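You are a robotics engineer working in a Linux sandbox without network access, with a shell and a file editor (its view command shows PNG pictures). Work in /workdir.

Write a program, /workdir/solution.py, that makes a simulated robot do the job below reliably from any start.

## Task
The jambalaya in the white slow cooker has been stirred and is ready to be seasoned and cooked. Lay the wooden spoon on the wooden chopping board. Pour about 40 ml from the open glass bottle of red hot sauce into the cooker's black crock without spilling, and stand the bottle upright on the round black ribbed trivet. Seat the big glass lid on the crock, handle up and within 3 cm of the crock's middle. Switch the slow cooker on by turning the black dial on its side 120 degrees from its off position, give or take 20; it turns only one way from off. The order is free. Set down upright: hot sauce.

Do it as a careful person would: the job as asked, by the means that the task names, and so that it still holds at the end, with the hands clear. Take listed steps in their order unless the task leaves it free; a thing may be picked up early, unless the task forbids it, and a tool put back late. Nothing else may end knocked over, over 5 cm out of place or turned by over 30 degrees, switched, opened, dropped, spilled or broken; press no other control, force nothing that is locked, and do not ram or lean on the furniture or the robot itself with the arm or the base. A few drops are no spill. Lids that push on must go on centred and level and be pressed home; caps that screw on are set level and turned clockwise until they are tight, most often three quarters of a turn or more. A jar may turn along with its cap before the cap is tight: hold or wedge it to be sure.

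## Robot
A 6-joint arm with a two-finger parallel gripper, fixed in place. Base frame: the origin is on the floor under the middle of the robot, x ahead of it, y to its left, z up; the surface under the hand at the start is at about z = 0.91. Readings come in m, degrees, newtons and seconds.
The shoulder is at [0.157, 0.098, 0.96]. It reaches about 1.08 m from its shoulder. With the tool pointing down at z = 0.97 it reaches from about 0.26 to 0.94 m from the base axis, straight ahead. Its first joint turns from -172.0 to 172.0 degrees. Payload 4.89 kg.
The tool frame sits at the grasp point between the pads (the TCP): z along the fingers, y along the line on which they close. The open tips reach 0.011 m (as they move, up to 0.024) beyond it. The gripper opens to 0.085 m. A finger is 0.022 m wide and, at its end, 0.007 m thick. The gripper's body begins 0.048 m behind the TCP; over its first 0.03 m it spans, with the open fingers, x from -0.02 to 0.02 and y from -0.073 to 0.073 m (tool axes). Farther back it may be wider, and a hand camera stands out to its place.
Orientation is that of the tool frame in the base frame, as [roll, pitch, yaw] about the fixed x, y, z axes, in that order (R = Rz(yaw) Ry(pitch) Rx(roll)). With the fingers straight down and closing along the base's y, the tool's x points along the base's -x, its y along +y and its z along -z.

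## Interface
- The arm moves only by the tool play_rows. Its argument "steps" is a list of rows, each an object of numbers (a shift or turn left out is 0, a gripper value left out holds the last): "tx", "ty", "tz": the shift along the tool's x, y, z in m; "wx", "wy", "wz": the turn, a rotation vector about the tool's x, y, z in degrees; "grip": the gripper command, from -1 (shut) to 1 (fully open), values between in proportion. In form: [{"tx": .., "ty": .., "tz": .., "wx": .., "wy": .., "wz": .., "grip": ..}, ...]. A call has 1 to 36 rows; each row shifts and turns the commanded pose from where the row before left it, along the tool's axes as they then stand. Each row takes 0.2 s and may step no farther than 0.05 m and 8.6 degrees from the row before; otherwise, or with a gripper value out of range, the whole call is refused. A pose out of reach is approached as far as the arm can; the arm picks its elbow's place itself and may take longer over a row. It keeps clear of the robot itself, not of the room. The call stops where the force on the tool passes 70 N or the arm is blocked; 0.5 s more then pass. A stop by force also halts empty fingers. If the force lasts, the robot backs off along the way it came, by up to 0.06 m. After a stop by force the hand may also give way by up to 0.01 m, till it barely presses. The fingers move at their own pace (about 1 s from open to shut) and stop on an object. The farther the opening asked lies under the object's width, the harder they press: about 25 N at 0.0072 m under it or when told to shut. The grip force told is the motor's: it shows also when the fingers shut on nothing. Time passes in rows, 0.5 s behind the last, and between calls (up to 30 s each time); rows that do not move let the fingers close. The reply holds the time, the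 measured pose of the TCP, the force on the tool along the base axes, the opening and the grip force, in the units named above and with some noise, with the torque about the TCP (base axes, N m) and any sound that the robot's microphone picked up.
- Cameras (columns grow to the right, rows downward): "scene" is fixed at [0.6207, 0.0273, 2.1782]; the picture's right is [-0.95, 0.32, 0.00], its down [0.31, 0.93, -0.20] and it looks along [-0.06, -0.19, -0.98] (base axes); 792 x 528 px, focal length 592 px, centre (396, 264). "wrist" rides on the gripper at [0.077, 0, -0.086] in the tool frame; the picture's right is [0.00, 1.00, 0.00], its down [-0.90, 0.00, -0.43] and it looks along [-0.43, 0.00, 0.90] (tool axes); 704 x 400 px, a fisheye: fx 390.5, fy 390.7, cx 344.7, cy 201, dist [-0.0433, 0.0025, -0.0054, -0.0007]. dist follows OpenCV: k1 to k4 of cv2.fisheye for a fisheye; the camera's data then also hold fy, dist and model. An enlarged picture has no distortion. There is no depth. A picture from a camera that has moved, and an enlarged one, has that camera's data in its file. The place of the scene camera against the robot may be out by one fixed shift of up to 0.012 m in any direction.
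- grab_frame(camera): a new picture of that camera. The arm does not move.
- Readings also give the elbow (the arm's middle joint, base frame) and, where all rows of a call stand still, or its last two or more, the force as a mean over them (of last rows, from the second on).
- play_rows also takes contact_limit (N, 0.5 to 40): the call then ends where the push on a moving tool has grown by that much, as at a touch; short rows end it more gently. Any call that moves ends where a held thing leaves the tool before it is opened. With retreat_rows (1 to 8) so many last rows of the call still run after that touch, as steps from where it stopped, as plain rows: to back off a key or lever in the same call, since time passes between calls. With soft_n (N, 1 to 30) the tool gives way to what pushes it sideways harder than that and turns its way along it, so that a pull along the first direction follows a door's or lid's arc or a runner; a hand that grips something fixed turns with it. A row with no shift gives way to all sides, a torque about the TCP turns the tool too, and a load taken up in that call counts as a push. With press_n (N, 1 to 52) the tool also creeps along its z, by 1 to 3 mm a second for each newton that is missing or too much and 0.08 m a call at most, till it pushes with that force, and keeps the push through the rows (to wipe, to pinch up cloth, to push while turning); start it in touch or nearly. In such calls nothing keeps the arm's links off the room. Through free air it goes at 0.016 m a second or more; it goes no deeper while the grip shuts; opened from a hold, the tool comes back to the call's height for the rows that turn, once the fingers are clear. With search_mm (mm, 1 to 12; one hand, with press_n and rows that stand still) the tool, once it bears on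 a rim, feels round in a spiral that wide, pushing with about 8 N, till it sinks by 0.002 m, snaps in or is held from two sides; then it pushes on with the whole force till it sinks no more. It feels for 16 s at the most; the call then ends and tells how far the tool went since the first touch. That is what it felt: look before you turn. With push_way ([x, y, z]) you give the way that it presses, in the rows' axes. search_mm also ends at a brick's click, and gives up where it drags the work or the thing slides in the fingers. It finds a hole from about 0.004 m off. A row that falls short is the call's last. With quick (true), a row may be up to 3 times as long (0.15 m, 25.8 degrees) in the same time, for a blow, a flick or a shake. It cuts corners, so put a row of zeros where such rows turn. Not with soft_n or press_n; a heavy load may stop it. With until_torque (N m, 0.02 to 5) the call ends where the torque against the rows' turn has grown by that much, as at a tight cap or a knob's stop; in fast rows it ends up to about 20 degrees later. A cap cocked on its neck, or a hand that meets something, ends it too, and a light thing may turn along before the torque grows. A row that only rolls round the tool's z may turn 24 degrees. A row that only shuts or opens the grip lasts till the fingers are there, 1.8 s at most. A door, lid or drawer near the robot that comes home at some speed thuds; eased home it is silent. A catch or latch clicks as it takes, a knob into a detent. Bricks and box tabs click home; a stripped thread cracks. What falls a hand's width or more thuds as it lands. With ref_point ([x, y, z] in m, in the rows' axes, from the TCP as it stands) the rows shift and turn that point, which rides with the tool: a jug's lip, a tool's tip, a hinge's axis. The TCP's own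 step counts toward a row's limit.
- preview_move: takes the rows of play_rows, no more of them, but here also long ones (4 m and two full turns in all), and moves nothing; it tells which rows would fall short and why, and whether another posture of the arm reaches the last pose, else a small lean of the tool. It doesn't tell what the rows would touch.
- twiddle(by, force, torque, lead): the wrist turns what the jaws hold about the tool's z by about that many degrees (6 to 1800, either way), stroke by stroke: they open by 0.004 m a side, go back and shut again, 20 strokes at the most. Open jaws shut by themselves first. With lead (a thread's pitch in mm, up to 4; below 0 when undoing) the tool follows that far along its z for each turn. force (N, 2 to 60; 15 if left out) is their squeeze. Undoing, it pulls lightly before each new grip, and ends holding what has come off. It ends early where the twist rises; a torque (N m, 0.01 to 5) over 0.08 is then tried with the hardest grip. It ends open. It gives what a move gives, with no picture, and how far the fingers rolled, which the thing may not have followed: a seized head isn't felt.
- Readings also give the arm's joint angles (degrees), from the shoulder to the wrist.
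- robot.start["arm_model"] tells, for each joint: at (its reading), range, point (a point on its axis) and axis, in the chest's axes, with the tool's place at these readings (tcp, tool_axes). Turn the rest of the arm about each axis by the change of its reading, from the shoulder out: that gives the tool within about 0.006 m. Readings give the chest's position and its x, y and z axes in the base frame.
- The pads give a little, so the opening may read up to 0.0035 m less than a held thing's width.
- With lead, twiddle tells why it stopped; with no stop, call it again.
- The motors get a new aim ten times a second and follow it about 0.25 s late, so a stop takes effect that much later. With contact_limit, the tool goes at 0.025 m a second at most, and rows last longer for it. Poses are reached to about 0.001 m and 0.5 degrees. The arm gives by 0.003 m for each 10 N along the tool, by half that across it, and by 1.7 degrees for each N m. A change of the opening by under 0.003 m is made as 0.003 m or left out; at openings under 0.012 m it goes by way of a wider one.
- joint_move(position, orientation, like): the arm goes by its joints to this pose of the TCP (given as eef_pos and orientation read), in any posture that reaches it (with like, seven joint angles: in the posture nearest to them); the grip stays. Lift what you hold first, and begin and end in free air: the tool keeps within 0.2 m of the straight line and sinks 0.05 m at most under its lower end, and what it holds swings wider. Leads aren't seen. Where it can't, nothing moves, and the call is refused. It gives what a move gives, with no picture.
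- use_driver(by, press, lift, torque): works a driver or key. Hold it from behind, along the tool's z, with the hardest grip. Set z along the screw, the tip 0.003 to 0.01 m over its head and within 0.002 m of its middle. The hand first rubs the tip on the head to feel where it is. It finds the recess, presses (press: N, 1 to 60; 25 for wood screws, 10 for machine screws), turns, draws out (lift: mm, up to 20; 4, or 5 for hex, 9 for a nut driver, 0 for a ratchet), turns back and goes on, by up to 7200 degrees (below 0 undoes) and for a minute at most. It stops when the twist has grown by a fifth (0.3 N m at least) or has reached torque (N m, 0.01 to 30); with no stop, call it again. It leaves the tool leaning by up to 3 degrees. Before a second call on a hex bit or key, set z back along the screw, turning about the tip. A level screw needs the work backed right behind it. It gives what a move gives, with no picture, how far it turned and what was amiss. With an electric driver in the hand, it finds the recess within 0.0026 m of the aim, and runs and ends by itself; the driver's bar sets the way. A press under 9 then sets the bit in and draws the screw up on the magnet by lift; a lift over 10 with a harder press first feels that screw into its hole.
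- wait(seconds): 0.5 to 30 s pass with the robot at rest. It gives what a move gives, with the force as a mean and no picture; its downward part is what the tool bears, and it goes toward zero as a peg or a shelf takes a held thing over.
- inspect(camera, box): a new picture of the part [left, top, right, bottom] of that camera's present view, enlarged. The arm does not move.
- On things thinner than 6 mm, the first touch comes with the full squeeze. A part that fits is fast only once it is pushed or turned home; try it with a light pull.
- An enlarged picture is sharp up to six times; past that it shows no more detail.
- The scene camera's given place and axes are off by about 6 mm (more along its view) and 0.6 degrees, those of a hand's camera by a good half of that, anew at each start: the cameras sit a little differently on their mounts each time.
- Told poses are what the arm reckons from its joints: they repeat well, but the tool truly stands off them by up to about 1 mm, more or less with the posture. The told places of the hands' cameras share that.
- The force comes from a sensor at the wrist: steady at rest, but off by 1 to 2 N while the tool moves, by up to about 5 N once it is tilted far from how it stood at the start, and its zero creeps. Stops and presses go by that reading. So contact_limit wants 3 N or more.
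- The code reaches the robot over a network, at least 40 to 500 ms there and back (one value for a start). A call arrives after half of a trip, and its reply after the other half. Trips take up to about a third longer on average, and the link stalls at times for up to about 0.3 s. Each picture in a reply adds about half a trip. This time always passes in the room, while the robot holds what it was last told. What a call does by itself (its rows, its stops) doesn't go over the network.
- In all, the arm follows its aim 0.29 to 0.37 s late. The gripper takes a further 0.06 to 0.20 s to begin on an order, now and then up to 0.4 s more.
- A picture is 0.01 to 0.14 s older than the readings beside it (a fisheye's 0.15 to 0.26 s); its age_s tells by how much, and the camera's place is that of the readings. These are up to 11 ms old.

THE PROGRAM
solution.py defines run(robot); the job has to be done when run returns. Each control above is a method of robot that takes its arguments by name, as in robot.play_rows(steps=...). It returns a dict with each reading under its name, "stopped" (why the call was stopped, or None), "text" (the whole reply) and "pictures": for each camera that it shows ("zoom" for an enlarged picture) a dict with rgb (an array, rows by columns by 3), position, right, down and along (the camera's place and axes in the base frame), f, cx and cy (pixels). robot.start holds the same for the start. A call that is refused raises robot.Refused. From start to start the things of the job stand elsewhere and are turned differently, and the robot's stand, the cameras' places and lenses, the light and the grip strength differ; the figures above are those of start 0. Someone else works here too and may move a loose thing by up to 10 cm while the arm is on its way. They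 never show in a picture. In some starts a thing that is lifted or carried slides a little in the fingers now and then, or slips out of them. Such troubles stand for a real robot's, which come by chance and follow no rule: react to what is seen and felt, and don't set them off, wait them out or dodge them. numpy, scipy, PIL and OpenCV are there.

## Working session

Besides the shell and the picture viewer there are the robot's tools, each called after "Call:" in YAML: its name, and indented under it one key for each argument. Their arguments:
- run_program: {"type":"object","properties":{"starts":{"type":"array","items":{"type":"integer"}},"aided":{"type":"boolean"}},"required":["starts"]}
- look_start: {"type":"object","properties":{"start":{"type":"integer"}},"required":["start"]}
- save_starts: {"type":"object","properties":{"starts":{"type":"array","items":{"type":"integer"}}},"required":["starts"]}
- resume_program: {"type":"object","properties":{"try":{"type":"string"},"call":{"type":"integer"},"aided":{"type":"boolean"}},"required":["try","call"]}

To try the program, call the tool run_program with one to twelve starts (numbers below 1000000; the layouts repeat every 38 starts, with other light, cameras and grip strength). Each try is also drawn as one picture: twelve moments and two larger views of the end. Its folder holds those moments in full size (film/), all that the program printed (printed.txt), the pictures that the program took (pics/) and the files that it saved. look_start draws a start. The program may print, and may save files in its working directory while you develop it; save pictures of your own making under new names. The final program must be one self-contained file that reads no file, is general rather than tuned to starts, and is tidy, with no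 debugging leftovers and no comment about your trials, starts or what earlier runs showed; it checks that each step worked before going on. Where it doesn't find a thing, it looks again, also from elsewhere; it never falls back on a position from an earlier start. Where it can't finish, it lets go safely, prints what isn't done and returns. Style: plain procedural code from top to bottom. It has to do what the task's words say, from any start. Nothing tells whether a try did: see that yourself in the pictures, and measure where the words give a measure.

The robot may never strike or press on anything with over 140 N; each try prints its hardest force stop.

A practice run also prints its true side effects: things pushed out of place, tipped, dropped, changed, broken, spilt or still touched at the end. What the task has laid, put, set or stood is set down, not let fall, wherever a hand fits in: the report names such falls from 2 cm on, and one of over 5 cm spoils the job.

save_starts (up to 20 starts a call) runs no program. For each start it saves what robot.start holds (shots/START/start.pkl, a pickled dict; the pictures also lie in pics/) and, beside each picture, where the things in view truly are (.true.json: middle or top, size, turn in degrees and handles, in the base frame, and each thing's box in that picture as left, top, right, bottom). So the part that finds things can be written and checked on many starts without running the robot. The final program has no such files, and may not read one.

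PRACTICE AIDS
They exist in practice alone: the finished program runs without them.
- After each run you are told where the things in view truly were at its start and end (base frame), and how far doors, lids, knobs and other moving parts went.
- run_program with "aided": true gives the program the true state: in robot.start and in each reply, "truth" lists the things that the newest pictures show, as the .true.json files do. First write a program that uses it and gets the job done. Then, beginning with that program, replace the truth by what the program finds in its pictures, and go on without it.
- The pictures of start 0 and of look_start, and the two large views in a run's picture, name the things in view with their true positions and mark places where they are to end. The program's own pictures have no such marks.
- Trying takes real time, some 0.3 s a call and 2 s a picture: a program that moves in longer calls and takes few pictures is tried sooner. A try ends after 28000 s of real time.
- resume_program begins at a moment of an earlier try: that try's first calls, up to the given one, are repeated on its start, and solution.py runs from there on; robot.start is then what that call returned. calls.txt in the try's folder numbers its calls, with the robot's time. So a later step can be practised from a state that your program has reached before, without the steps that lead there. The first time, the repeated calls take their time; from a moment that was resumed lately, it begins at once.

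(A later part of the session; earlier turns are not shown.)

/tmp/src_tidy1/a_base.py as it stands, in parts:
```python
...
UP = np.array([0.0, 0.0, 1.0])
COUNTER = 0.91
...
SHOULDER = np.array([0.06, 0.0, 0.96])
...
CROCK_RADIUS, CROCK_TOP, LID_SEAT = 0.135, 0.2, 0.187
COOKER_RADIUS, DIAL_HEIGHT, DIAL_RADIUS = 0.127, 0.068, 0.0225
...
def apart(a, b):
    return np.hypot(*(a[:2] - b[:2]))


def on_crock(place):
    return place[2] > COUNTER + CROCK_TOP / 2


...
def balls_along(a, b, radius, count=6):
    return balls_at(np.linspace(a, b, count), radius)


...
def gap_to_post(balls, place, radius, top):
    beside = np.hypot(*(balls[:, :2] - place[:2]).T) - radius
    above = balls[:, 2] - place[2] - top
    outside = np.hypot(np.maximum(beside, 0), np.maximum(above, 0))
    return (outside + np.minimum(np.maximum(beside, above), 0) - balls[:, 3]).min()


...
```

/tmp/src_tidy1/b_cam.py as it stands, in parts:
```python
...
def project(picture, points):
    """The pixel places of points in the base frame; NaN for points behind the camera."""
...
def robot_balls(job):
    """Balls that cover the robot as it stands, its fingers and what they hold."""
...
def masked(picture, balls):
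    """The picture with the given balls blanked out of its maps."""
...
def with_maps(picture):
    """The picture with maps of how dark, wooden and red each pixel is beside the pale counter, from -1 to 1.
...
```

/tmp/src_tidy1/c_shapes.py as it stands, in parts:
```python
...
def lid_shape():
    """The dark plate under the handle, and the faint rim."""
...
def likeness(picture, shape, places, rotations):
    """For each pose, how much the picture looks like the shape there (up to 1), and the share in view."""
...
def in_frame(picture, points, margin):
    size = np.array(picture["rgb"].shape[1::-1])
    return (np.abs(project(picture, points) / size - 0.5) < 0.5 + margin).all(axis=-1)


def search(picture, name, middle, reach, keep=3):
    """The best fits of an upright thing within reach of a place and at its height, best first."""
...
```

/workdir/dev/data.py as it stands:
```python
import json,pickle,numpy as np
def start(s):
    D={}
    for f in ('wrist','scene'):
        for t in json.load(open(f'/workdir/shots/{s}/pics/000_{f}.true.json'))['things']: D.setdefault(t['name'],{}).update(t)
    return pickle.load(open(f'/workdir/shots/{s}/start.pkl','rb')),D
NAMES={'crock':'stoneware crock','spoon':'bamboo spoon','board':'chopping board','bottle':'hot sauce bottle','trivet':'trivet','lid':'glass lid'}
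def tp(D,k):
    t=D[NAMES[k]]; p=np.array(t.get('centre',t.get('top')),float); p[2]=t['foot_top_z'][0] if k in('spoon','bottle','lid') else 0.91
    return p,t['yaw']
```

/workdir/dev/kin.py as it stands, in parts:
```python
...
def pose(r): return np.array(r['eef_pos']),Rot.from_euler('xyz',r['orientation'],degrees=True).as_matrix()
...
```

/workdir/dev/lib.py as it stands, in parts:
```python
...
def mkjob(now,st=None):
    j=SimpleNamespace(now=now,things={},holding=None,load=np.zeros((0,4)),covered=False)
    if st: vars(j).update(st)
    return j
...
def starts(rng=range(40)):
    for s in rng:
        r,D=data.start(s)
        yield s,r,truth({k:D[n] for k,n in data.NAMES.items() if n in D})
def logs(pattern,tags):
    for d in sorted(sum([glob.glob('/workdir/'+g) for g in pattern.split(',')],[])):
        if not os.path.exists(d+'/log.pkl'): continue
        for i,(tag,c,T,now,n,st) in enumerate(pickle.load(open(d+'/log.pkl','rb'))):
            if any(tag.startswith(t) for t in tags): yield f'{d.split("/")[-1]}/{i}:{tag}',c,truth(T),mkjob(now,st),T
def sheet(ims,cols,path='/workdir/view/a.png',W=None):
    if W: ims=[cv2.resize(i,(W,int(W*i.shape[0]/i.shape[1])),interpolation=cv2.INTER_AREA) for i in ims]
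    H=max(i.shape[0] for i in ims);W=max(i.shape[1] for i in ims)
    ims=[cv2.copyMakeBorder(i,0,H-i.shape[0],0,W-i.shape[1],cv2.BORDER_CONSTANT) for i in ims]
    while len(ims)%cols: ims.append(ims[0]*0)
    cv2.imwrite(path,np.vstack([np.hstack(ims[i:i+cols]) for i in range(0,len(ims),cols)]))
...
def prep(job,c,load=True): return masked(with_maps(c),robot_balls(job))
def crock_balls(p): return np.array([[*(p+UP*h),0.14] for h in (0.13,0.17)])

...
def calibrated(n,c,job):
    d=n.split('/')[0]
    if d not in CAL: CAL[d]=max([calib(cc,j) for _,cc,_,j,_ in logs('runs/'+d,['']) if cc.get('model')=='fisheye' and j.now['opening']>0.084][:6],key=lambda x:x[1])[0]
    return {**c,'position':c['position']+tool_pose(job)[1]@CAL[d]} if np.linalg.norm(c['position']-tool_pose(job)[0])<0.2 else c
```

Call:
run_program:
  starts: [69,70,71,72,74,75]
  aided: false

```text
start 69: the program ran to its end; ended at 292 s after 156 calls; force stops 0; side effects: none; picture: runs/023_start69/film.png
truly, at the start (base frame, m): bamboo spoon middle [0.78, -0.3, 1.113], turned 165.0 degrees; chopping board top [0.5, -0.69, 0.92], turned -93.0 degrees; hot sauce bottle middle [0.533, -0.447, 1.001], turned 165.0 degrees; stoneware crock middle [0.8, -0.3, 1.043], turned 161.0 degrees; trivet top [0.457, -0.236, 0.928], turned 169.0 degrees; glass lid middle [0.492, 0.081, 0.949], turned 82.0 degrees; crock rim top [0.8, -0.3, 1.097], turned -90.0 degrees; heat dial middle [0.843, -0.174, 0.978], turned to 0.0 degrees (shut 0.0, open 180.0)
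truly, at the end (base frame, m): bamboo spoon middle [0.492, -0.693, 0.925], turned 88.0 degrees; chopping board top [0.5, -0.69, 0.92], turned -93.0 degrees; hot sauce bottle middle [0.463, -0.234, 1.019], turned 178.0 degrees; stoneware crock middle [0.8, -0.3, 1.043], turned 161.0 degrees; glass lid middle [0.802, -0.301, 1.136], turned -22.0 degrees; crock rim top [0.8, -0.3, 1.097], turned -90.0 degrees; heat dial middle [0.844, -0.174, 0.978], turned to 119.8 degrees (shut 0.0, open 180.0); slow cooker middle [0.8, -0.3, 0.998], turned 161.0 degrees
truly, parts that move: heat dial turns from 0 (shut) to 180 (open) degrees: 0 at the start, 0 to 125.6 on the way, 119.8 at the end; kitchen timer's dial turns from 0 (shut) to 355 (open) degrees: 0 at the start, 0 to 0 on the way, 0 at the end; top island drawer unit drawer slides from 0 (shut) to 475 (open) mm: 0 at the start, 0 to 0 on the way, 0 at the end; second island drawer unit drawer slides from 0 (shut) to 475 (open) mm: 0 at the start, 0 to 0 on the way, 0 at the end
Done. 42 ml were poured.

start 70: the program ran to its end; ended at 343 s after 169 calls; force stops 0; side effects: none; picture: runs/023_start70/film.png
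truly, at the start (base frame, m): bamboo spoon middle [0.78, -0.3, 1.113], turned 165.0 degrees; chopping board top [0.5, -0.69, 0.92], turned -93.0 degrees; hot sauce bottle middle [0.441, -0.393, 1.001], turned -160.0 degrees; stoneware crock middle [0.8, -0.3, 1.043], turned 161.0 degrees; trivet top [0.5, -0.26, 0.928], turned -90.0 degrees; glass lid middle [0.484, 0.02, 0.949], turned -88.0 degrees; crock rim top [0.8, -0.3, 1.097], turned -90.0 degrees; heat dial middle [0.843, -0.174, 0.978], turned to 0.0 degrees (shut 0.0, open 180.0); trivet middle [0.5, -0.26, 0.919], turned -90.0 degrees
truly, at the end (base frame, m): bamboo spoon middle [0.499, -0.698, 0.925], turned 89.0 degrees; chopping board top [0.5, -0.69, 0.92], turned -93.0 degrees; hot sauce bottle middle [0.496, -0.264, 1.019], turned -136.0 degrees; stoneware crock middle [0.8, -0.3, 1.043], turned 161.0 degrees; trivet top [0.5, -0.26, 0.928], turned -90.0 degrees; glass lid middle [0.797, -0.301, 1.136], turned 158.0 degrees; crock rim top [0.8, -0.3, 1.097], turned -90.0 degrees; heat dial middle [0.844, -0.174, 0.978], turned to 121.0 degrees (shut 0.0, open 180.0); slow cooker middle [0.8, -0.3, 0.998], turned 161.0 degrees; trivet middle [0.5, -0.26, 0.919], turned -90.0 degrees
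truly, parts that move: heat dial turns from 0 (shut) to 180 (open) degrees: 0 at the start, 0 to 121.2 on the way, 121 at the end; kitchen timer's dial turns from 0 (shut) to 355 (open) degrees: 0 at the start, 0 to 0 on the way, 0 at the end; top island drawer unit drawer slides from 0 (shut) to 475 (open) mm: 0 at the start, 0 to 0 on the way, 0 at the end; second island drawer unit drawer slides from 0 (shut) to 475 (open) mm: 0 at the start, 0 to 0 on the way, 0 at the end
the lid is no longer where it was
Done. 37 ml were poured.

start 71: the program ran to its end; ended at 458 s after 198 calls; force stops 0; side effects: none; picture: runs/023_start71/film.png
truly, at the start (base frame, m): bamboo spoon middle [0.78, -0.3, 1.113], turned 165.0 degrees; chopping board top [0.5, -0.69, 0.92], turned -93.0 degrees; hot sauce bottle middle [0.397, -0.429, 1.001], turned -126.0 degrees; stoneware crock middle [0.8, -0.3, 1.043], turned 161.0 degrees; trivet top [0.462, -0.243, 0.928], turned 114.0 degrees; glass lid middle [0.483, 0.146, 0.949], turned -163.0 degrees; crock rim top [0.8, -0.3, 1.097], turned -90.0 degrees; heat dial middle [0.843, -0.174, 0.978], turned to 0.0 degrees (shut 0.0, open 180.0)
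truly, at the end (base frame, m): bamboo spoon middle [0.493, -0.685, 0.925], turned 89.0 degrees; chopping board top [0.5, -0.69, 0.92], turned -93.0 degrees; hot sauce bottle middle [0.462, -0.245, 1.019], turned -116.0 degrees; stoneware crock middle [0.8, -0.3, 1.043], turned 161.0 degrees; trivet top [0.462, -0.243, 0.928], turned 114.0 degrees; glass lid middle [0.799, -0.303, 1.136], turned 158.0 degrees; crock rim top [0.8, -0.3, 1.097], turned -90.0 degrees; heat dial middle [0.844, -0.174, 0.978], turned to 120.8 degrees (shut 0.0, open 180.0); slow cooker middle [0.8, -0.3, 0.998], turned 161.0 degrees
truly, parts that move: heat dial turns from 0 (shut) to 180 (open) degrees: 0 at the start, 0 to 120.8 on the way, 120.8 at the end; top island drawer unit drawer slides from 0 (shut) to 475 (open) mm: 0 at the start, 0 to 0 on the way, 0 at the end; kitchen timer's dial turns from 0 (shut) to 355 (open) degrees: 0 at the start, 0 to 0 on the way, 0 at the end; second island drawer unit drawer slides from 0 (shut) to 475 (open) mm: 0 at the start, 0 to 0 on the way, 0 at the end
Done. 41 ml were poured.

start 72: the program ran to its end; ended at 281 s after 150 calls; force stops 0; side effects: none; picture: runs/023_start72/film.png
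truly, at the start (base frame, m): bamboo spoon middle [0.73, -0.25, 1.113], turned 165.0 degrees; chopping board top [0.45, -0.64, 0.92], turned -93.0 degrees; hot sauce bottle middle [0.472, -0.361, 1.001], turned -126.0 degrees; stoneware crock middle [0.75, -0.25, 1.043], turned 161.0 degrees; trivet top [0.395, -0.211, 0.928], turned -4.0 degrees; glass lid middle [0.42, 0.203, 0.949], turned -149.0 degrees; crock rim top [0.75, -0.25, 1.097], turned -90.0 degrees; heat dial middle [0.793, -0.124, 0.978], turned to 0.0 degrees (shut 0.0, open 180.0); trivet middle [0.395, -0.211, 0.919], turned -4.0 degrees
truly, at the end (base frame, m): bamboo spoon middle [0.448, -0.629, 0.925], turned 89.0 degrees; chopping board top [0.45, -0.64, 0.92], turned -93.0 degrees; hot sauce bottle middle [0.399, -0.208, 1.019], turned -117.0 degrees; stoneware crock middle [0.75, -0.25, 1.043], turned 161.0 degrees; trivet top [0.395, -0.211, 0.928], turned -4.0 degrees; glass lid middle [0.749, -0.249, 1.136], turned 160.0 degrees; crock rim top [0.75, -0.25, 1.097], turned -90.0 degrees; heat dial middle [0.793, -0.124, 0.978], turned to 119.7 degrees (shut 0.0, open 180.0); slow cooker middle [0.75, -0.25, 0.998], turned 161.0 degrees
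truly, parts that move: heat dial turns from 0 (shut) to 180 (open) degrees: 0 at the start, 0 to 119.7 on the way, 119.7 at the end; top island drawer unit drawer slides from 0 (shut) to 475 (open) mm: 0 at the start, 0 to 0 on the way, 0 at the end; kitchen timer's dial turns from 0 (shut) to 355 (open) degrees: 0 at the start, 0 to 0 on the way, 0 at the end; second island drawer unit drawer slides from 0 (shut) to 475 (open) mm: 0 at the start, 0 to 0 on the way, 0 at the end
Done. 39 ml were poured.

start 74: the program ran to its end; ended at 295 s after 154 calls; force stops 0; side effects: none; picture: runs/023_start74/film.png
truly, at the start (base frame, m): bamboo spoon middle [0.78, -0.2, 1.113], turned 165.0 degrees; chopping board top [0.5, -0.59, 0.92], turned -93.0 degrees; hot sauce bottle middle [0.388, -0.321, 1.001], turned 97.0 degrees; stoneware crock middle [0.8, -0.2, 1.043], turned 161.0 degrees; trivet top [0.5, -0.16, 0.928], turned -90.0 degrees; glass lid middle [0.475, 0.131, 0.949], turned 86.0 degrees; crock rim top [0.8, -0.2, 1.097], turned -90.0 degrees; heat dial middle [0.844, -0.074, 0.978], turned to 0.0 degrees (shut 0.0, open 180.0); trivet middle [0.5, -0.16, 0.919], turned -90.0 degrees
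truly, at the end (base frame, m): bamboo spoon middle [0.507, -0.595, 0.925], turned 91.0 degrees; chopping board top [0.5, -0.59, 0.92], turned -93.0 degrees; hot sauce bottle middle [0.505, -0.151, 1.019], turned 115.0 degrees; stoneware crock middle [0.799, -0.2, 1.043], turned 161.0 degrees; glass lid middle [0.801, -0.198, 1.136], turned -14.0 degrees; crock rim top [0.799, -0.2, 1.097], turned -90.0 degrees; heat dial middle [0.842, -0.073, 0.978], turned to 119.8 degrees (shut 0.0, open 180.0); slow cooker middle [0.799, -0.2, 0.998], turned 162.0 degrees; trivet middle [0.5, -0.16, 0.919], turned -90.0 degrees
truly, parts that move: heat dial turns from 0 (shut) to 180 (open) degrees: 0 at the start, 0 to 125.6 on the way, 119.8 at the end; kitchen timer's dial turns from 0 (shut) to 355 (open) degrees: 0 at the start, 0 to 0 on the way, 0 at the end; top island drawer unit drawer slides from 0 (shut) to 475 (open) mm: 0 at the start, 0 to 0 on the way, 0 at the end; second island drawer unit drawer slides from 0 (shut) to 475 (open) mm: 0 at the start, 0 to 0 on the way, 0 at the end
Done. 38 ml were poured.

start 75: the program ran to its end; ended at 328 s after 160 calls; force stops 0; side effects: none; picture: runs/023_start75/film.png
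truly, at the start (base frame, m): bamboo spoon middle [0.73, -0.2, 1.113], turned 165.0 degrees; chopping board top [0.45, -0.59, 0.92], turned -93.0 degrees; hot sauce bottle middle [0.404, -0.34, 1.001], turned 58.0 degrees; stoneware crock middle [0.75, -0.2, 1.043], turned 161.0 degrees; trivet top [0.384, -0.112, 0.928], turned -6.0 degrees; glass lid middle [0.425, 0.166, 0.949], turned 80.0 degrees; crock rim top [0.75, -0.2, 1.097], turned -90.0 degrees; heat dial middle [0.793, -0.074, 0.978], turned to 0.0 degrees (shut 0.0, open 180.0); trivet middle [0.384, -0.112, 0.919], turned -6.0 degrees
truly, at the end (base frame, m): bamboo spoon middle [0.452, -0.595, 0.925], turned 90.0 degrees; chopping board top [0.45, -0.59, 0.92], turned -93.0 degrees; hot sauce bottle middle [0.388, -0.109, 1.019], turned 75.0 degrees; stoneware crock middle [0.75, -0.2, 1.043], turned 161.0 degrees; trivet top [0.384, -0.112, 0.928], turned -6.0 degrees; glass lid middle [0.747, -0.202, 1.136], turned -16.0 degrees; crock rim top [0.75, -0.2, 1.097], turned -90.0 degrees; heat dial middle [0.793, -0.074, 0.978], turned to 119.9 degrees (shut 0.0, open 180.0); slow cooker middle [0.75, -0.2, 0.998], turned 161.0 degrees
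truly, parts that move: heat dial turns from 0 (shut) to 180 (open) degrees: 0 at the start, 0 to 124 on the way, 119.9 at the end; kitchen timer's dial turns from 0 (shut) to 355 (open) degrees: 0 at the start, 0 to 0 on the way, 0 at the end; top island drawer unit drawer slides from 0 (shut) to 475 (open) mm: 0 at the start, 0 to 0 on the way, 0 at the end; second island drawer unit drawer slides from 0 (shut) to 475 (open) mm: 0 at the start, 0 to 0 on the way, 0 at the end
Done. 41 ml were poured.
```

View /workdir/runs/023_start71/film.png

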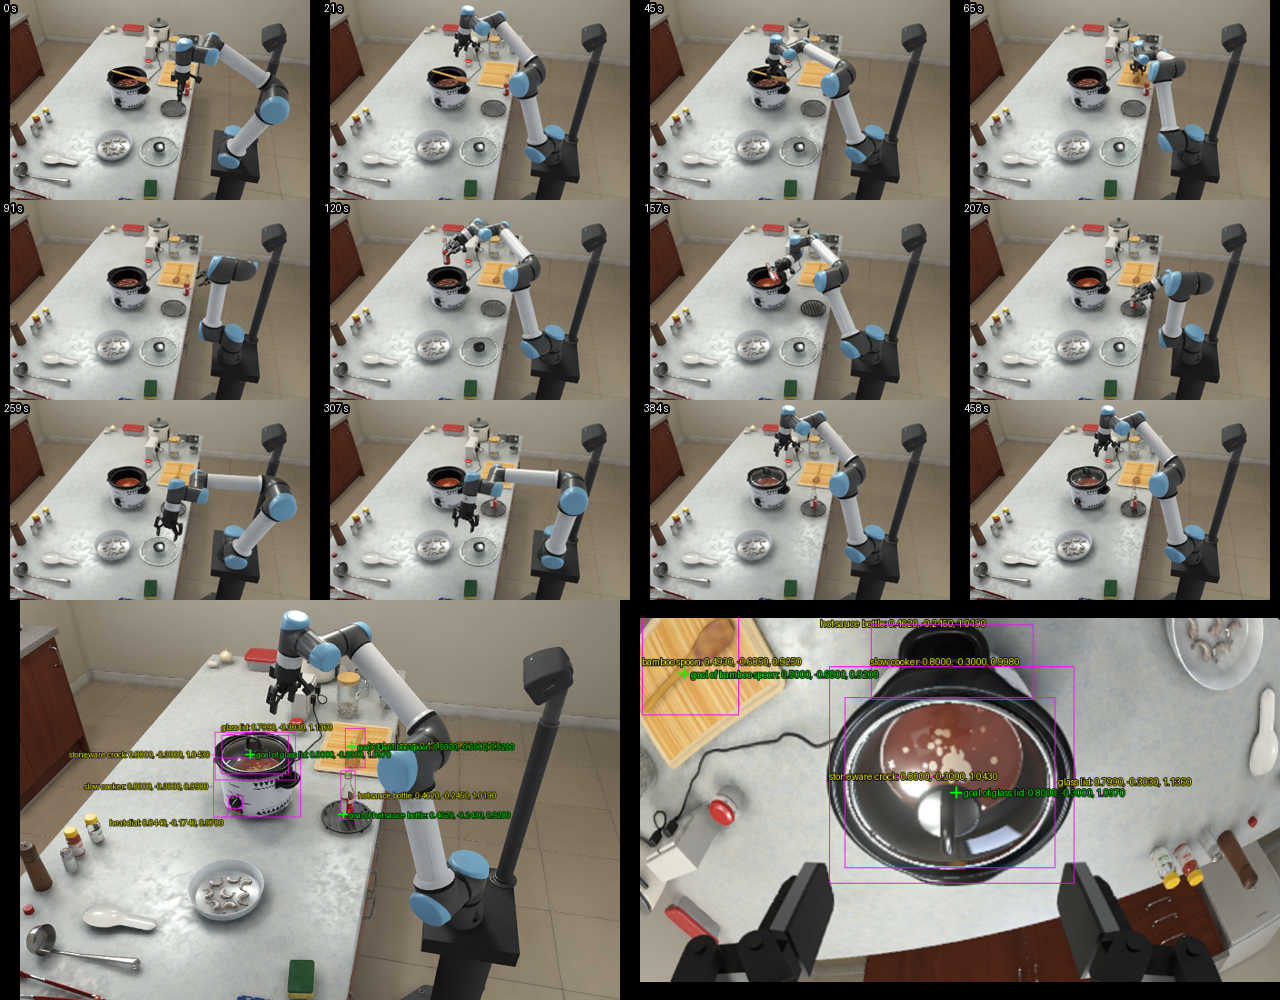

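```bash
cd /workdir; ls runs/023_start71 runs/023_start71/pics; cat runs/023_start71/calls.txt | cut -c1-150 | head -210
```

```text
runs/023_start71:
calls.txt
film
film.png
pics
printed.txt
solution.py

runs/023_start71/pics:
000_scene.json
000_scene.png
000_wrist.json
000_wrist.png
002_scene.json
002_scene.png
006_wrist.json
006_wrist.png
010_wrist.json
010_wrist.png
014_wrist.json
014_wrist.png
018_wrist.json
018_wrist.png
023_wrist.json
023_wrist.png
027_wrist.json
027_wrist.png
044_wrist.json
044_wrist.png
048_wrist.json
048_wrist.png
052_wrist.json
052_wrist.png
056_wrist.json
056_wrist.png
060_wrist.json
060_wrist.png
070_wrist.json
070_wrist.png
077_zoom.json
077_zoom.png
084_zoom.json
084_zoom.png
092_zoom.json
092_zoom.png
099_zoom.json
099_zoom.png
106_wrist.json
106_wrist.png
108_wrist.json
108_wrist.png
113_wrist.json
113_wrist.png
120_wrist.json
120_wrist.png
123_wrist.json
123_wrist.png
127_wrist.json
127_wrist.png
130_wrist.json
130_wrist.png
132_scene.json
132_scene.png
135_wrist.json
135_wrist.png
139_wrist.json
139_wrist.png
142_wrist.json
142_wrist.png
146_wrist.json
146_wrist.png
149_wrist.json
149_wrist.png
152_wrist.json
152_wrist.png
156_wrist.json
156_wrist.png
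159_wrist.json
159_wrist.png
163_wrist.json
163_wrist.png
166_wrist.json
166_wrist.png
170_wrist.json
170_wrist.png
173_wrist.json
173_wrist.png
176_wrist.json
176_wrist.png
180_wrist.json
180_wrist.png
184_wrist.json
184_wrist.png
194_wrist.json
194_wrist.png
201_wrist.json
201_wrist.png
204_wrist.json
204_wrist.png
207_wrist.json
207_wrist.png
210_wrist.json
210_wrist.png
235_wrist.json
235_wrist.png
1 1.2 s wait
2 1.6 s grab_frame
3 8.3 s play_rows
4 9.8 s wait
5 10.2 s grab_frame
6 14.6 s play_rows
7 16.0 s wait
8 16.4 s grab_frame
9 20.8 s play_rows
10 22.1 s wait
11 22.6 s grab_frame
12 25.4 s play_rows
13 26.9 s wait
14 27.4 s grab_frame
15 30.0 s play_rows
16 31.8 s play_rows
17 33.2 s wait
18 33.6 s grab_frame
19 36.8 s play_rows
20 38.2 s wait
21 38.6 s grab_frame
22 41.6 s play_rows
23 44.8 s play_rows
24 47.0 s play_rows
25 50.8 s play_rows
26 58.9 s play_rows
27 63.0 s play_rows
28 65.0 s play_rows
29 67.7 s play_rows
30 69.7 s play_rows
31 71.7 s play_rows
32 73.1 s wait
33 73.5 s grab_frame
34 79.2 s play_rows
35 80.6 s wait
36 81.0 s grab_frame
37 83.8 s play_rows
38 85.2 s wait
39 85.6 s grab_frame
40 87.1 s play_rows
41 88.7 s play_rows
42 90.1 s wait
43 90.7 s grab_frame
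44 92.5 s play_rows
45 94.0 s wait
46 94.4 s grab_frame
47 96.1 s play_rows
48 99.1 s play_rows
49 101.9 s play_rows
50 105.7 s play_rows
51 113.4 s play_rows
52 114.8 s wait
53 115.2 s grab_frame
54 120.3 s play_rows
55 125.8 s play_rows
56 128.2 s wait
57 129.6 s wait
58 129.9 s inspect
59 132.9 s play_rows
60 139.8 s wait
61 141.8 s play_rows
62 144.2 s wait
63 145.6 s wait
64 146.0 s inspect
65 148.3 s play_rows
66 155.2 s wait
67 157.1 s play_rows
68 159.6 s wait
69 161.0 s wait
70 161.4 s inspect
71 163.6 s play_rows
72 170.5 s wait
73 172.4 s play_rows
74 174.8 s wait
75 176.2 s wait
76 176.6 s inspect
77 183.1 s play_rows
78 191.3 s play_rows
79 192.5 s play_rows
80 193.9 s wait
81 194.3 s grab_frame
82 196.0 s wait
83 196.4 s grab_frame
84 202.8 s play_rows
85 207.3 s play_rows
86 208.7 s wait
87 209.1 s grab_frame
88 211.4 s play_rows
89 214.0 s play_rows
90 215.4 s play_rows
91 217.6 s play_rows
92 219.0 s wait
93 219.4 s grab_frame
94 223.9 s play_rows
95 225.3 s wait
96 225.7 s grab_frame
97 231.1 s play_rows
98 232.5 s wait
99 232.9 s grab_frame
100 239.1 s play_rows
101 240.5 s wait
102 240.9 s grab_frame
103 243.1 s wait
104 243.4 s grab_frame
105 251.8 s play_rows
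106 253.2 s wait
107 253.7 s grab_frame
108 258.7 s play_rows
109 260.1 s wait
110 260.5 s grab_frame
111 266.9 s play_rows
112 268.3 s wait
113 268.7 s grab_frame
114 273.7 s play_rows
115 275.2 s wait
116 275.6 s grab_frame
117 279.0 s play_rows
118 280.4 s wait
119 280.8 s grab_frame
120 284.0 s play_rows
121 285.3 s wait
122 285.8 s grab_frame
123 290.8 s play_rows
124 292.2 s wait
125 292.6 s grab_frame
126 297.0 s play_rows
127 298.4 s wait
128 298.9 s grab_frame
129 305.8 s play_rows
130 307.2 s wait
131 307.6 s grab_frame
132 312.6 s play_rows
133 314.0 s wait
134 314.4 s grab_frame
135 322.2 s play_rows
136 323.6 s wait
137 324.0 s grab_frame
138 326.8 s play_rows
139 328.3 s wait
140 328.7 s grab_frame
141 333.5 s play_rows
142 334.9 s wait
143 335.3 s grab_frame
144 336.9 s play_rows
145 338.5 s play_rows
146 339.9 s wait
147 340.3 s grab_frame
148 342.3 s play_rows
149 343.7 s wait
150 344.1 s grab_frame
151 346.3 s play_rows
152 349.5 s play_rows
153 351.9 s play_rows
154 355.7 s play_rows
155 364.1 s play_rows
156 367.1 s play_rows
157 371.8 s play_rows
158 373.2 s wait
159 373.6 s grab_frame
160 375.9 s play_rows
161 378.6 s play_rows
162 380.4 s play_rows
163 382.5 s play_rows
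164 383.9 s wait
165 384.3 s grab_frame
166 386.5 s play_rows
167 387.9 s wait
168 388.3 s grab_frame
169 392.4 s play_rows
170 393.8 s wait
171 394.1 s grab_frame
172 397.3 s play_rows
173 398.7 s wait
174 399.1 s grab_frame
175 401.3 s play_rows
176 403.5 s play_rows
177 405.5 s play_rows
178 408.0 s play_rows
179 411.9 s play_rows
180 414.6 s play_rows
181 416.7 s play_rows
182 419.3 s play_rows
183 422.5 s play_rows
184 424.3 s play_rows
185 426.3 s play_rows
186 429.0 s play_rows
187 432.0 s play_rows
188 434.2 s play_rows
189 436.3 s play_rows
190 438.3 s play_rows
191 441.3 s play_rows
192 443.4 s play_rows
193 445.2 s play_rows
194 447.0 s play_rows
195 449.4 s play_rows
196 450.8 s wait
197 451.2 s grab_frame
198 457.6 s play_rows
```

```bash
cd /workdir && cat > dev/sheet.py <<'EOF'
import sys,cv2,numpy as np
# sheet.py dir n1 n2 ... -> view/a.png
d=sys.argv[1]; ims=[]
import glob
for n in sys.argv[2:]:
    f=glob.glob(f'{d}/pics/{int(n):03d}_*.png')[0]; im=cv2.imread(f); im=cv2.resize(im,(528,300)); cv2.putText(im,n,(5,20),0,0.7,(0,255,0),2); ims.append(im)
while len(ims)%3: ims.append(0*ims[0])
cv2.imwrite('/workdir/view/a.png',np.vstack([np.hstack(ims[i:i+3]) for i in range(0,len(ims),3)]))
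EOF
python dev/sheet.py runs/023_start71 127 130 132 135 139 142 146 149 152 156 159 163 166 170 173
```

```text
(no output)
```

View /workdir/view/a.png

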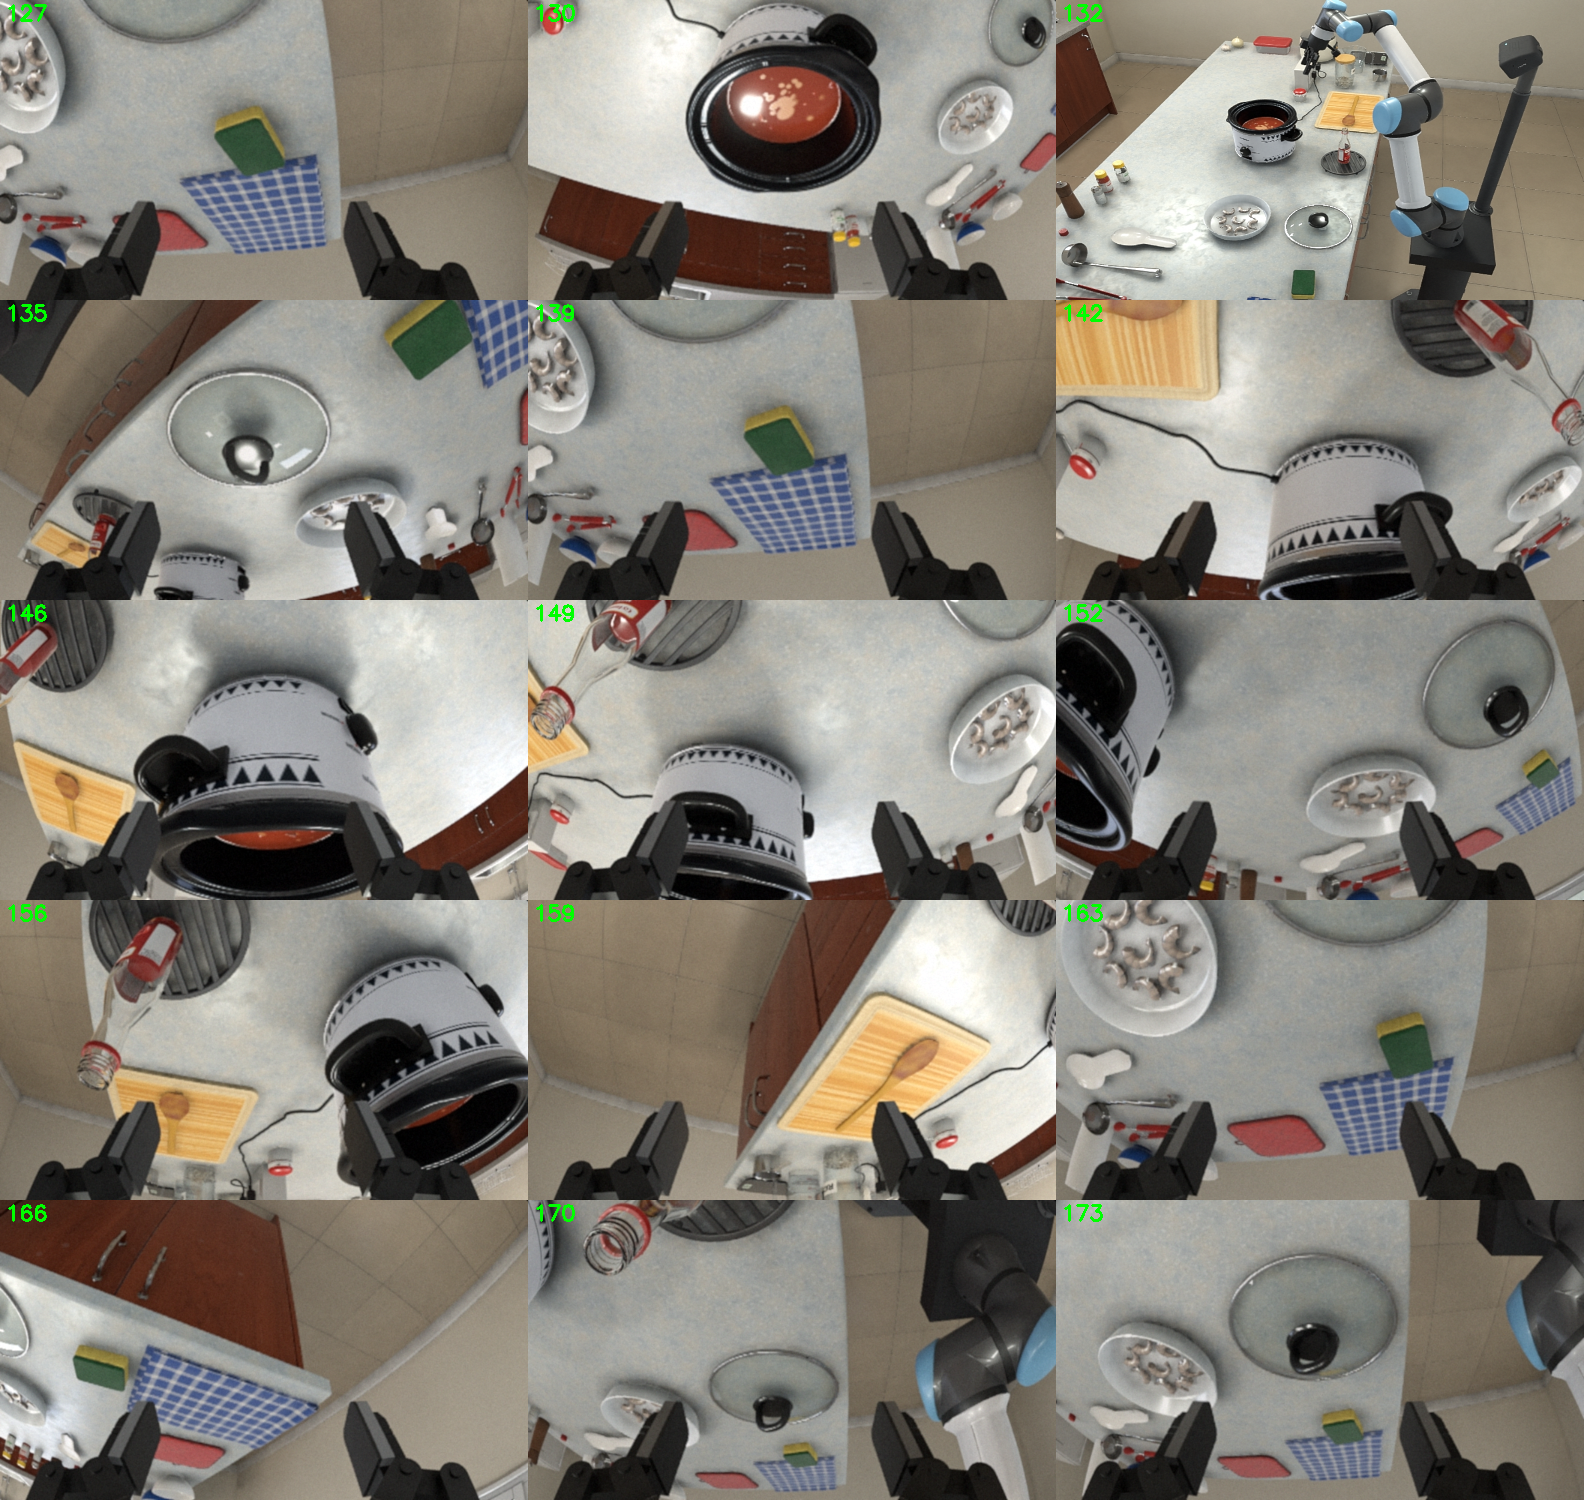

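```bash
cd /workdir && cat dev/lib.py; cat dev/t_false.py; ls runs | wc -l; ls shots | wc -l; ls runs/*/log.pkl | wc -l; cat runs/023_start71/pics/135_wrist.json; df -h /workdir | tail -1
```

```text
import sys,pickle,glob,os,time
sys.path.insert(0,'/workdir/dev')
import data
G={}
for f in sorted(glob.glob('/workdir/src/[a-y]_*.py')): exec(compile(open(f).read(),f,'exec'),globals())
def mkjob(now,st=None):
    j=SimpleNamespace(now=now,things={},holding=None,load=np.zeros((0,4)),covered=False)
    if st: vars(j).update(st)
    return j
def truth(T):
    out={}
    for k,t in T.items():
        if k=='dial': out[k]=(np.array(t['centre']),angle_of(-np.array(t['axis']))); continue
        p=np.array(t.get('centre',t.get('top')),float); p[2]=t['foot_top_z'][0] if k in('spoon','bottle','lid') else 0.91
        out[k]=(p,t['yaw'])
    return out
def starts(rng=range(40)):
    for s in rng:
        r,D=data.start(s)
        yield s,r,truth({k:D[n] for k,n in data.NAMES.items() if n in D})
def logs(pattern,tags):
    for d in sorted(sum([glob.glob('/workdir/'+g) for g in pattern.split(',')],[])):
        if not os.path.exists(d+'/log.pkl'): continue
        for i,(tag,c,T,now,n,st) in enumerate(pickle.load(open(d+'/log.pkl','rb'))):
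            if any(tag.startswith(t) for t in tags): yield f'{d.split("/")[-1]}/{i}:{tag}',c,truth(T),mkjob(now,st),T
def sheet(ims,cols,path='/workdir/view/a.png',W=None):
    if W: ims=[cv2.resize(i,(W,int(W*i.shape[0]/i.shape[1])),interpolation=cv2.INTER_AREA) for i in ims]
    H=max(i.shape[0] for i in ims);W=max(i.shape[1] for i in ims)
    ims=[cv2.copyMakeBorder(i,0,H-i.shape[0],0,W-i.shape[1],cv2.BORDER_CONSTANT) for i in ims]
    while len(ims)%cols: ims.append(ims[0]*0)
    cv2.imwrite(path,np.vstack([np.hstack(ims[i:i+cols]) for i in range(0,len(ims),cols)]))
def label(im,t):
    im=np.ascontiguousarray(im); cv2.putText(im,str(t),(4,22),0,0.7,(0,255,255),2); return im
def mapim(v):
    v=v['maps']
    im=np.dstack([(v['dark']+1)*100,(v['wood']+1)*127,(v['red']+1)*127]); im[np.isnan(im)]=90; return im.astype(np.uint8)

np.set_printoptions(suppress=True,linewidth=200,precision=3)
def prep(job,c,load=True): return masked(with_maps(c),robot_balls(job))
def crock_balls(p): return np.array([[*(p+UP*h),0.14] for h in (0.13,0.17)])

def calib(c,job):
    t=tool_pose(job); f=refine(with_maps(c),fingers_shape(),t,t[1].T*0.002,spread=5); return t[1].T@(t[0]-f.place),f.score
CAL={}
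def calibrated(n,c,job):
    d=n.split('/')[0]
    if d not in CAL: CAL[d]=max([calib(cc,j) for _,cc,_,j,_ in logs('runs/'+d,['']) if cc.get('model')=='fisheye' and j.now['opening']>0.084][:6],key=lambda x:x[1])[0]
    return {**c,'position':c['position']+tool_pose(job)[1]@CAL[d]} if np.linalg.norm(c['position']-tool_pose(job)[0])<0.2 else c
from lib import *
import collections
res=collections.defaultdict(list)
for n,c,T,job,raw in logs('runs/020*',['find_']):
    if c.get('model')!='fisheye' or job.holding: continue
    c=calibrated(n,c,job); pic=prep(job,c)
    tag=n.split(':')[1]
    name0=tag.split('_')[1] or None
    mid=compose(tool_pose(job),(CAMERA_PLACE,np.eye(3)))[0]
    ax=c['along']; aim=c['position']+np.array(ax)*(0.91-c['position'][2])/ax[2]
    for name in sys.argv[1:]:
        f=search(pic,name,aim,0.16)
        f=[x for x in f if name not in T or apart(x.place,T[name][0])>(0.2 if name=='spoon' else 0.09) or on_crock(T[name][0])]
        if f: res[name].append((round(float(f[0].score),2),n,f[0].place[:2].round(2)))
for k,v in res.items():
    print(k,len(v))
    for x in sorted(v,key=lambda x:-x[0])[:12]: print('  ',x)
53
40
39
{"position": [0.2663, 0.3342, 1.1958], "right": [0.6321, 0.7748, -0.0025], "down": [0.5188, -0.4208, 0.7442], "along": [0.5755, -0.4717, -0.668], "f": 390.5, "cx": 344.7, "cy": 201.0, "fy": 390.7, "dist": [-0.0433, 0.0025, -0.0054, -0.0007], "model": "fisheye", "age_s": 0.234}/dev/vda        252G  4.0G   78G   5% /
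```

```bash
cd /workdir/dev && cat > t_lid.py <<'EOF'
from lib import *
import json
def load(f):
    c=json.load(open(f[:-4]+'.json')); c={k:(np.array(v) if isinstance(v,list) else v) for k,v in c.items()}
    c['rgb']=cv2.imread(f)[...,::-1].copy(); return c
if __name__=='__main__':
    d='/workdir/runs/023_start71/pics/'
    true=np.array([0.483,0.146,0.91])
    for n in ('002_scene','132_scene','135_wrist','152_wrist','170_wrist','173_wrist'):
        c=with_maps(load(d+n+'.png'))
        for f in search(c,'lid',true,0.03,keep=1):
            print(n,f.place,'%.2f'%f.score,[round(float(likeness(c,[(1,*t[1:])],f.place[None],f.pose[1][None])[0][0]),2) for t in lid_shape()])
        if 'scene' in n:
            for f in search(c,'lid',SHOULDER*[1,1,0]+COUNTER*UP,0.82,keep=5):
                print('   ',f.place,'%.2f'%f.score,[round(float(likeness(c,[(1,*t[1:])],f.place[None],f.pose[1][None])[0][0]),2) for t in lid_shape()])
    ims=[]
    for n in ('002_scene','135_wrist','173_wrist'):
        c=load(d+n+'.png'); u,v=project(c,true+0.02*UP).astype(int); r=55 if 'scene' in n else 130
        ims.append(cv2.resize(c['rgb'][max(v-r,0):v+r,u-r:u+r,::-1],(520,520),interpolation=cv2.INTER_CUBIC))
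    sheet(ims,3)
EOF
python t_lid.py
```

```text
002_scene [0.474 0.163 0.91 ] 0.43 [0.26, 0.63, 0.51, 0.97]
    [0.465 0.413 0.91 ] 0.44 [0.59, -0.12, -0.01, 0.82]
    [0.472 0.163 0.91 ] 0.42 [0.25, 0.65, 0.51, 0.97]
    [ 0.844 -0.221  0.91 ] 0.35 [0.42, 0.22, -0.1, 0.77]
    [ 0.315 -0.599  0.91 ] 0.31 [0.41, 0.08, 0.13, 0.3]
    [ 0.716 -0.161  0.91 ] 0.30 [0.38, 0.26, -0.15, 0.58]
132_scene [0.476 0.161 0.91 ] 0.47 [0.36, 0.68, 0.42, 0.87]
    [0.476 0.161 0.91 ] 0.47 [0.36, 0.68, 0.42, 0.87]
    [0.465 0.413 0.91 ] 0.43 [0.57, -0.1, -0.0, 0.82]
    [ 0.844 -0.221  0.91 ] 0.34 [0.42, 0.2, -0.1, 0.77]
    [ 0.715 -0.161  0.91 ] 0.28 [0.37, 0.25, -0.18, 0.51]
    [ 0.677 -0.19   0.91 ] 0.27 [0.33, 0.13, -0.1, 0.65]
135_wrist [0.477 0.143 0.91 ] 0.37 [0.21, 0.75, 0.29, 0.8]
152_wrist [0.491 0.141 0.91 ] 0.59 [0.59, 0.81, 0.33, 0.67]
170_wrist [0.491 0.146 0.91 ] 0.61 [0.62, 0.68, 0.48, 0.66]
173_wrist [0.489 0.151 0.91 ] 0.64 [0.58, 0.99, 0.48, 0.76]
```

View /workdir/view/a.png

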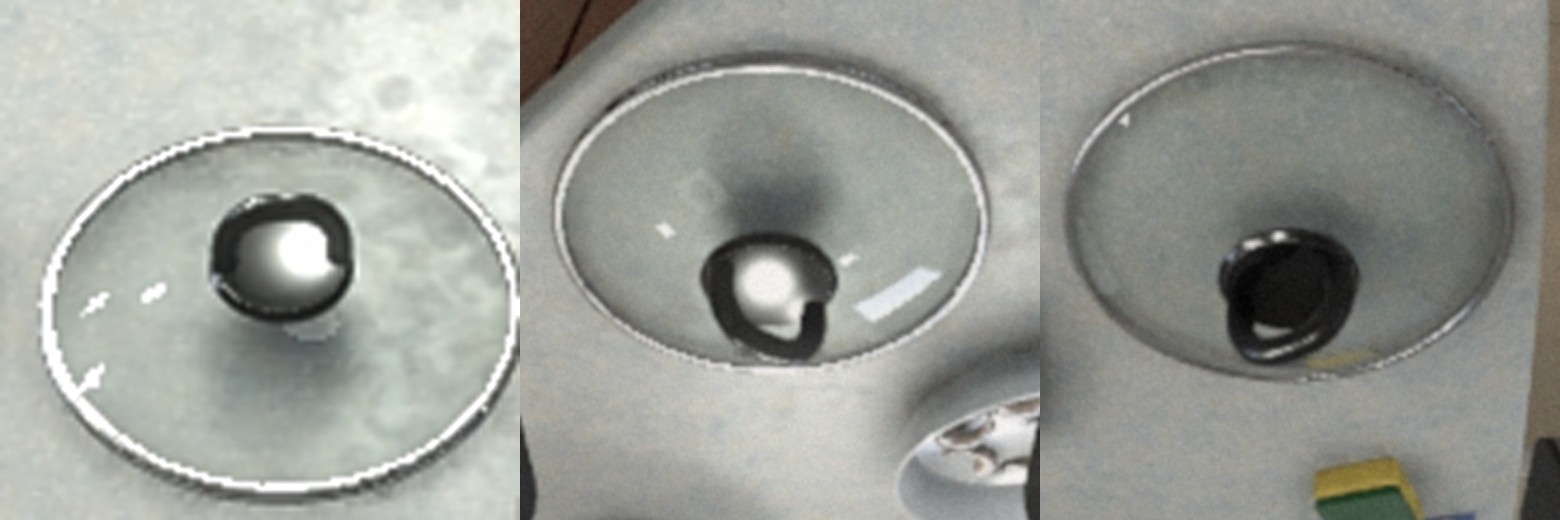

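```bash
cd /workdir/dev && cat > t_lid2.py <<'EOF'
from lib import *
import lib
base=lid_shape()
items=[]
for n,c,T,job,raw in logs('runs/01[5-9]*,runs/02[01]*',['find_','still_there_lid']):
    if c.get('model')!='fisheye' or job.holding or 'lid' not in T: continue
    c=calibrated(n,c,job); items.append((n,prep(job,c),T,c))
print(len(items))
sc=[]
for s,r,T in starts(range(38)):
    if 'lid' in T: sc.append((s,masked(with_maps(r['pictures']['scene']),np.vstack([robot_balls(mkjob(r)),crock_balls(T['crock'][0])])),T))
for W in [(0.6,0.15,0.15,0.1),(0.45,0.27,0.2,0.08),(0.4,0.3,0.25,0.05)]:
    lib.lid_shape=lambda:[(w,*t[1:]) for w,t in zip(W,base)]
    tr=[];fa=[]
    for n,pic,T,c in items:
        if '_lid' in n and not on_crock(T['lid'][0]) and in_frame(pic,T['lid'][0],-0.1):
            f=search(pic,'lid',T['lid'][0]*[1,1,0]+COUNTER*UP+[0.01,0.01,0],0.16)[0]; tr.append((f.score,apart(f.place,T['lid'][0])*1e3,n))
        elif 'find_' in n and hash(n)%2==0:
            ax=c['along']; aim=c['position']+np.array(ax)*(0.91-c['position'][2])/ax[2]
            f=[x for x in search(pic,'lid',aim,0.16) if (apart(x.place,T['lid'][0])>0.09 or on_crock(T['lid'][0])) and gap_to_post(balls_along(pic['position'],x.place,0,30),T['crock'][0],COOKER_RADIUS,CROCK_TOP)>0]
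            if f: fa.append((round(float(f[0].score),2),n))
    a=np.array([t[:2] for t in tr]); print(W,len(tr),'true score pct',np.percentile(a[:,0],[0,5,25,50]).round(2),'err',np.percentile(a[:,1],[50,90,100]).round(1))
    print('   low',[(round(float(t[0]),2),round(float(t[1]),1),t[2]) for t in sorted(tr)[:4]])
    print('   false',len(fa),sorted(fa)[::-1][:4])
    m=[]
    for s,pic,T in sc:
        fs=search(pic,'lid',SHOULDER*[1,1,0]+COUNTER*UP,0.82,keep=5)
        t=[f.score for f in fs if apart(f.place,T['lid'][0])<0.05]; o=[f.score for f in fs if apart(f.place,T['lid'][0])>=0.05]
        m.append((max(t+[0]),max(o)))
    m=np.array(m); print('   scene true',np.sort(m[:,0])[:6].round(2),'false',np.sort(m[:,1])[-4:].round(2),'margin',np.sort(m[:,0]-m[:,1])[:6].round(2),flush=True)
EOF
time python t_lid2.py
```

```text
bash:  6693 Killed                     python t_lid2.py

real	4m35.140s
user	0m55.219s
sys	1m20.244s
```

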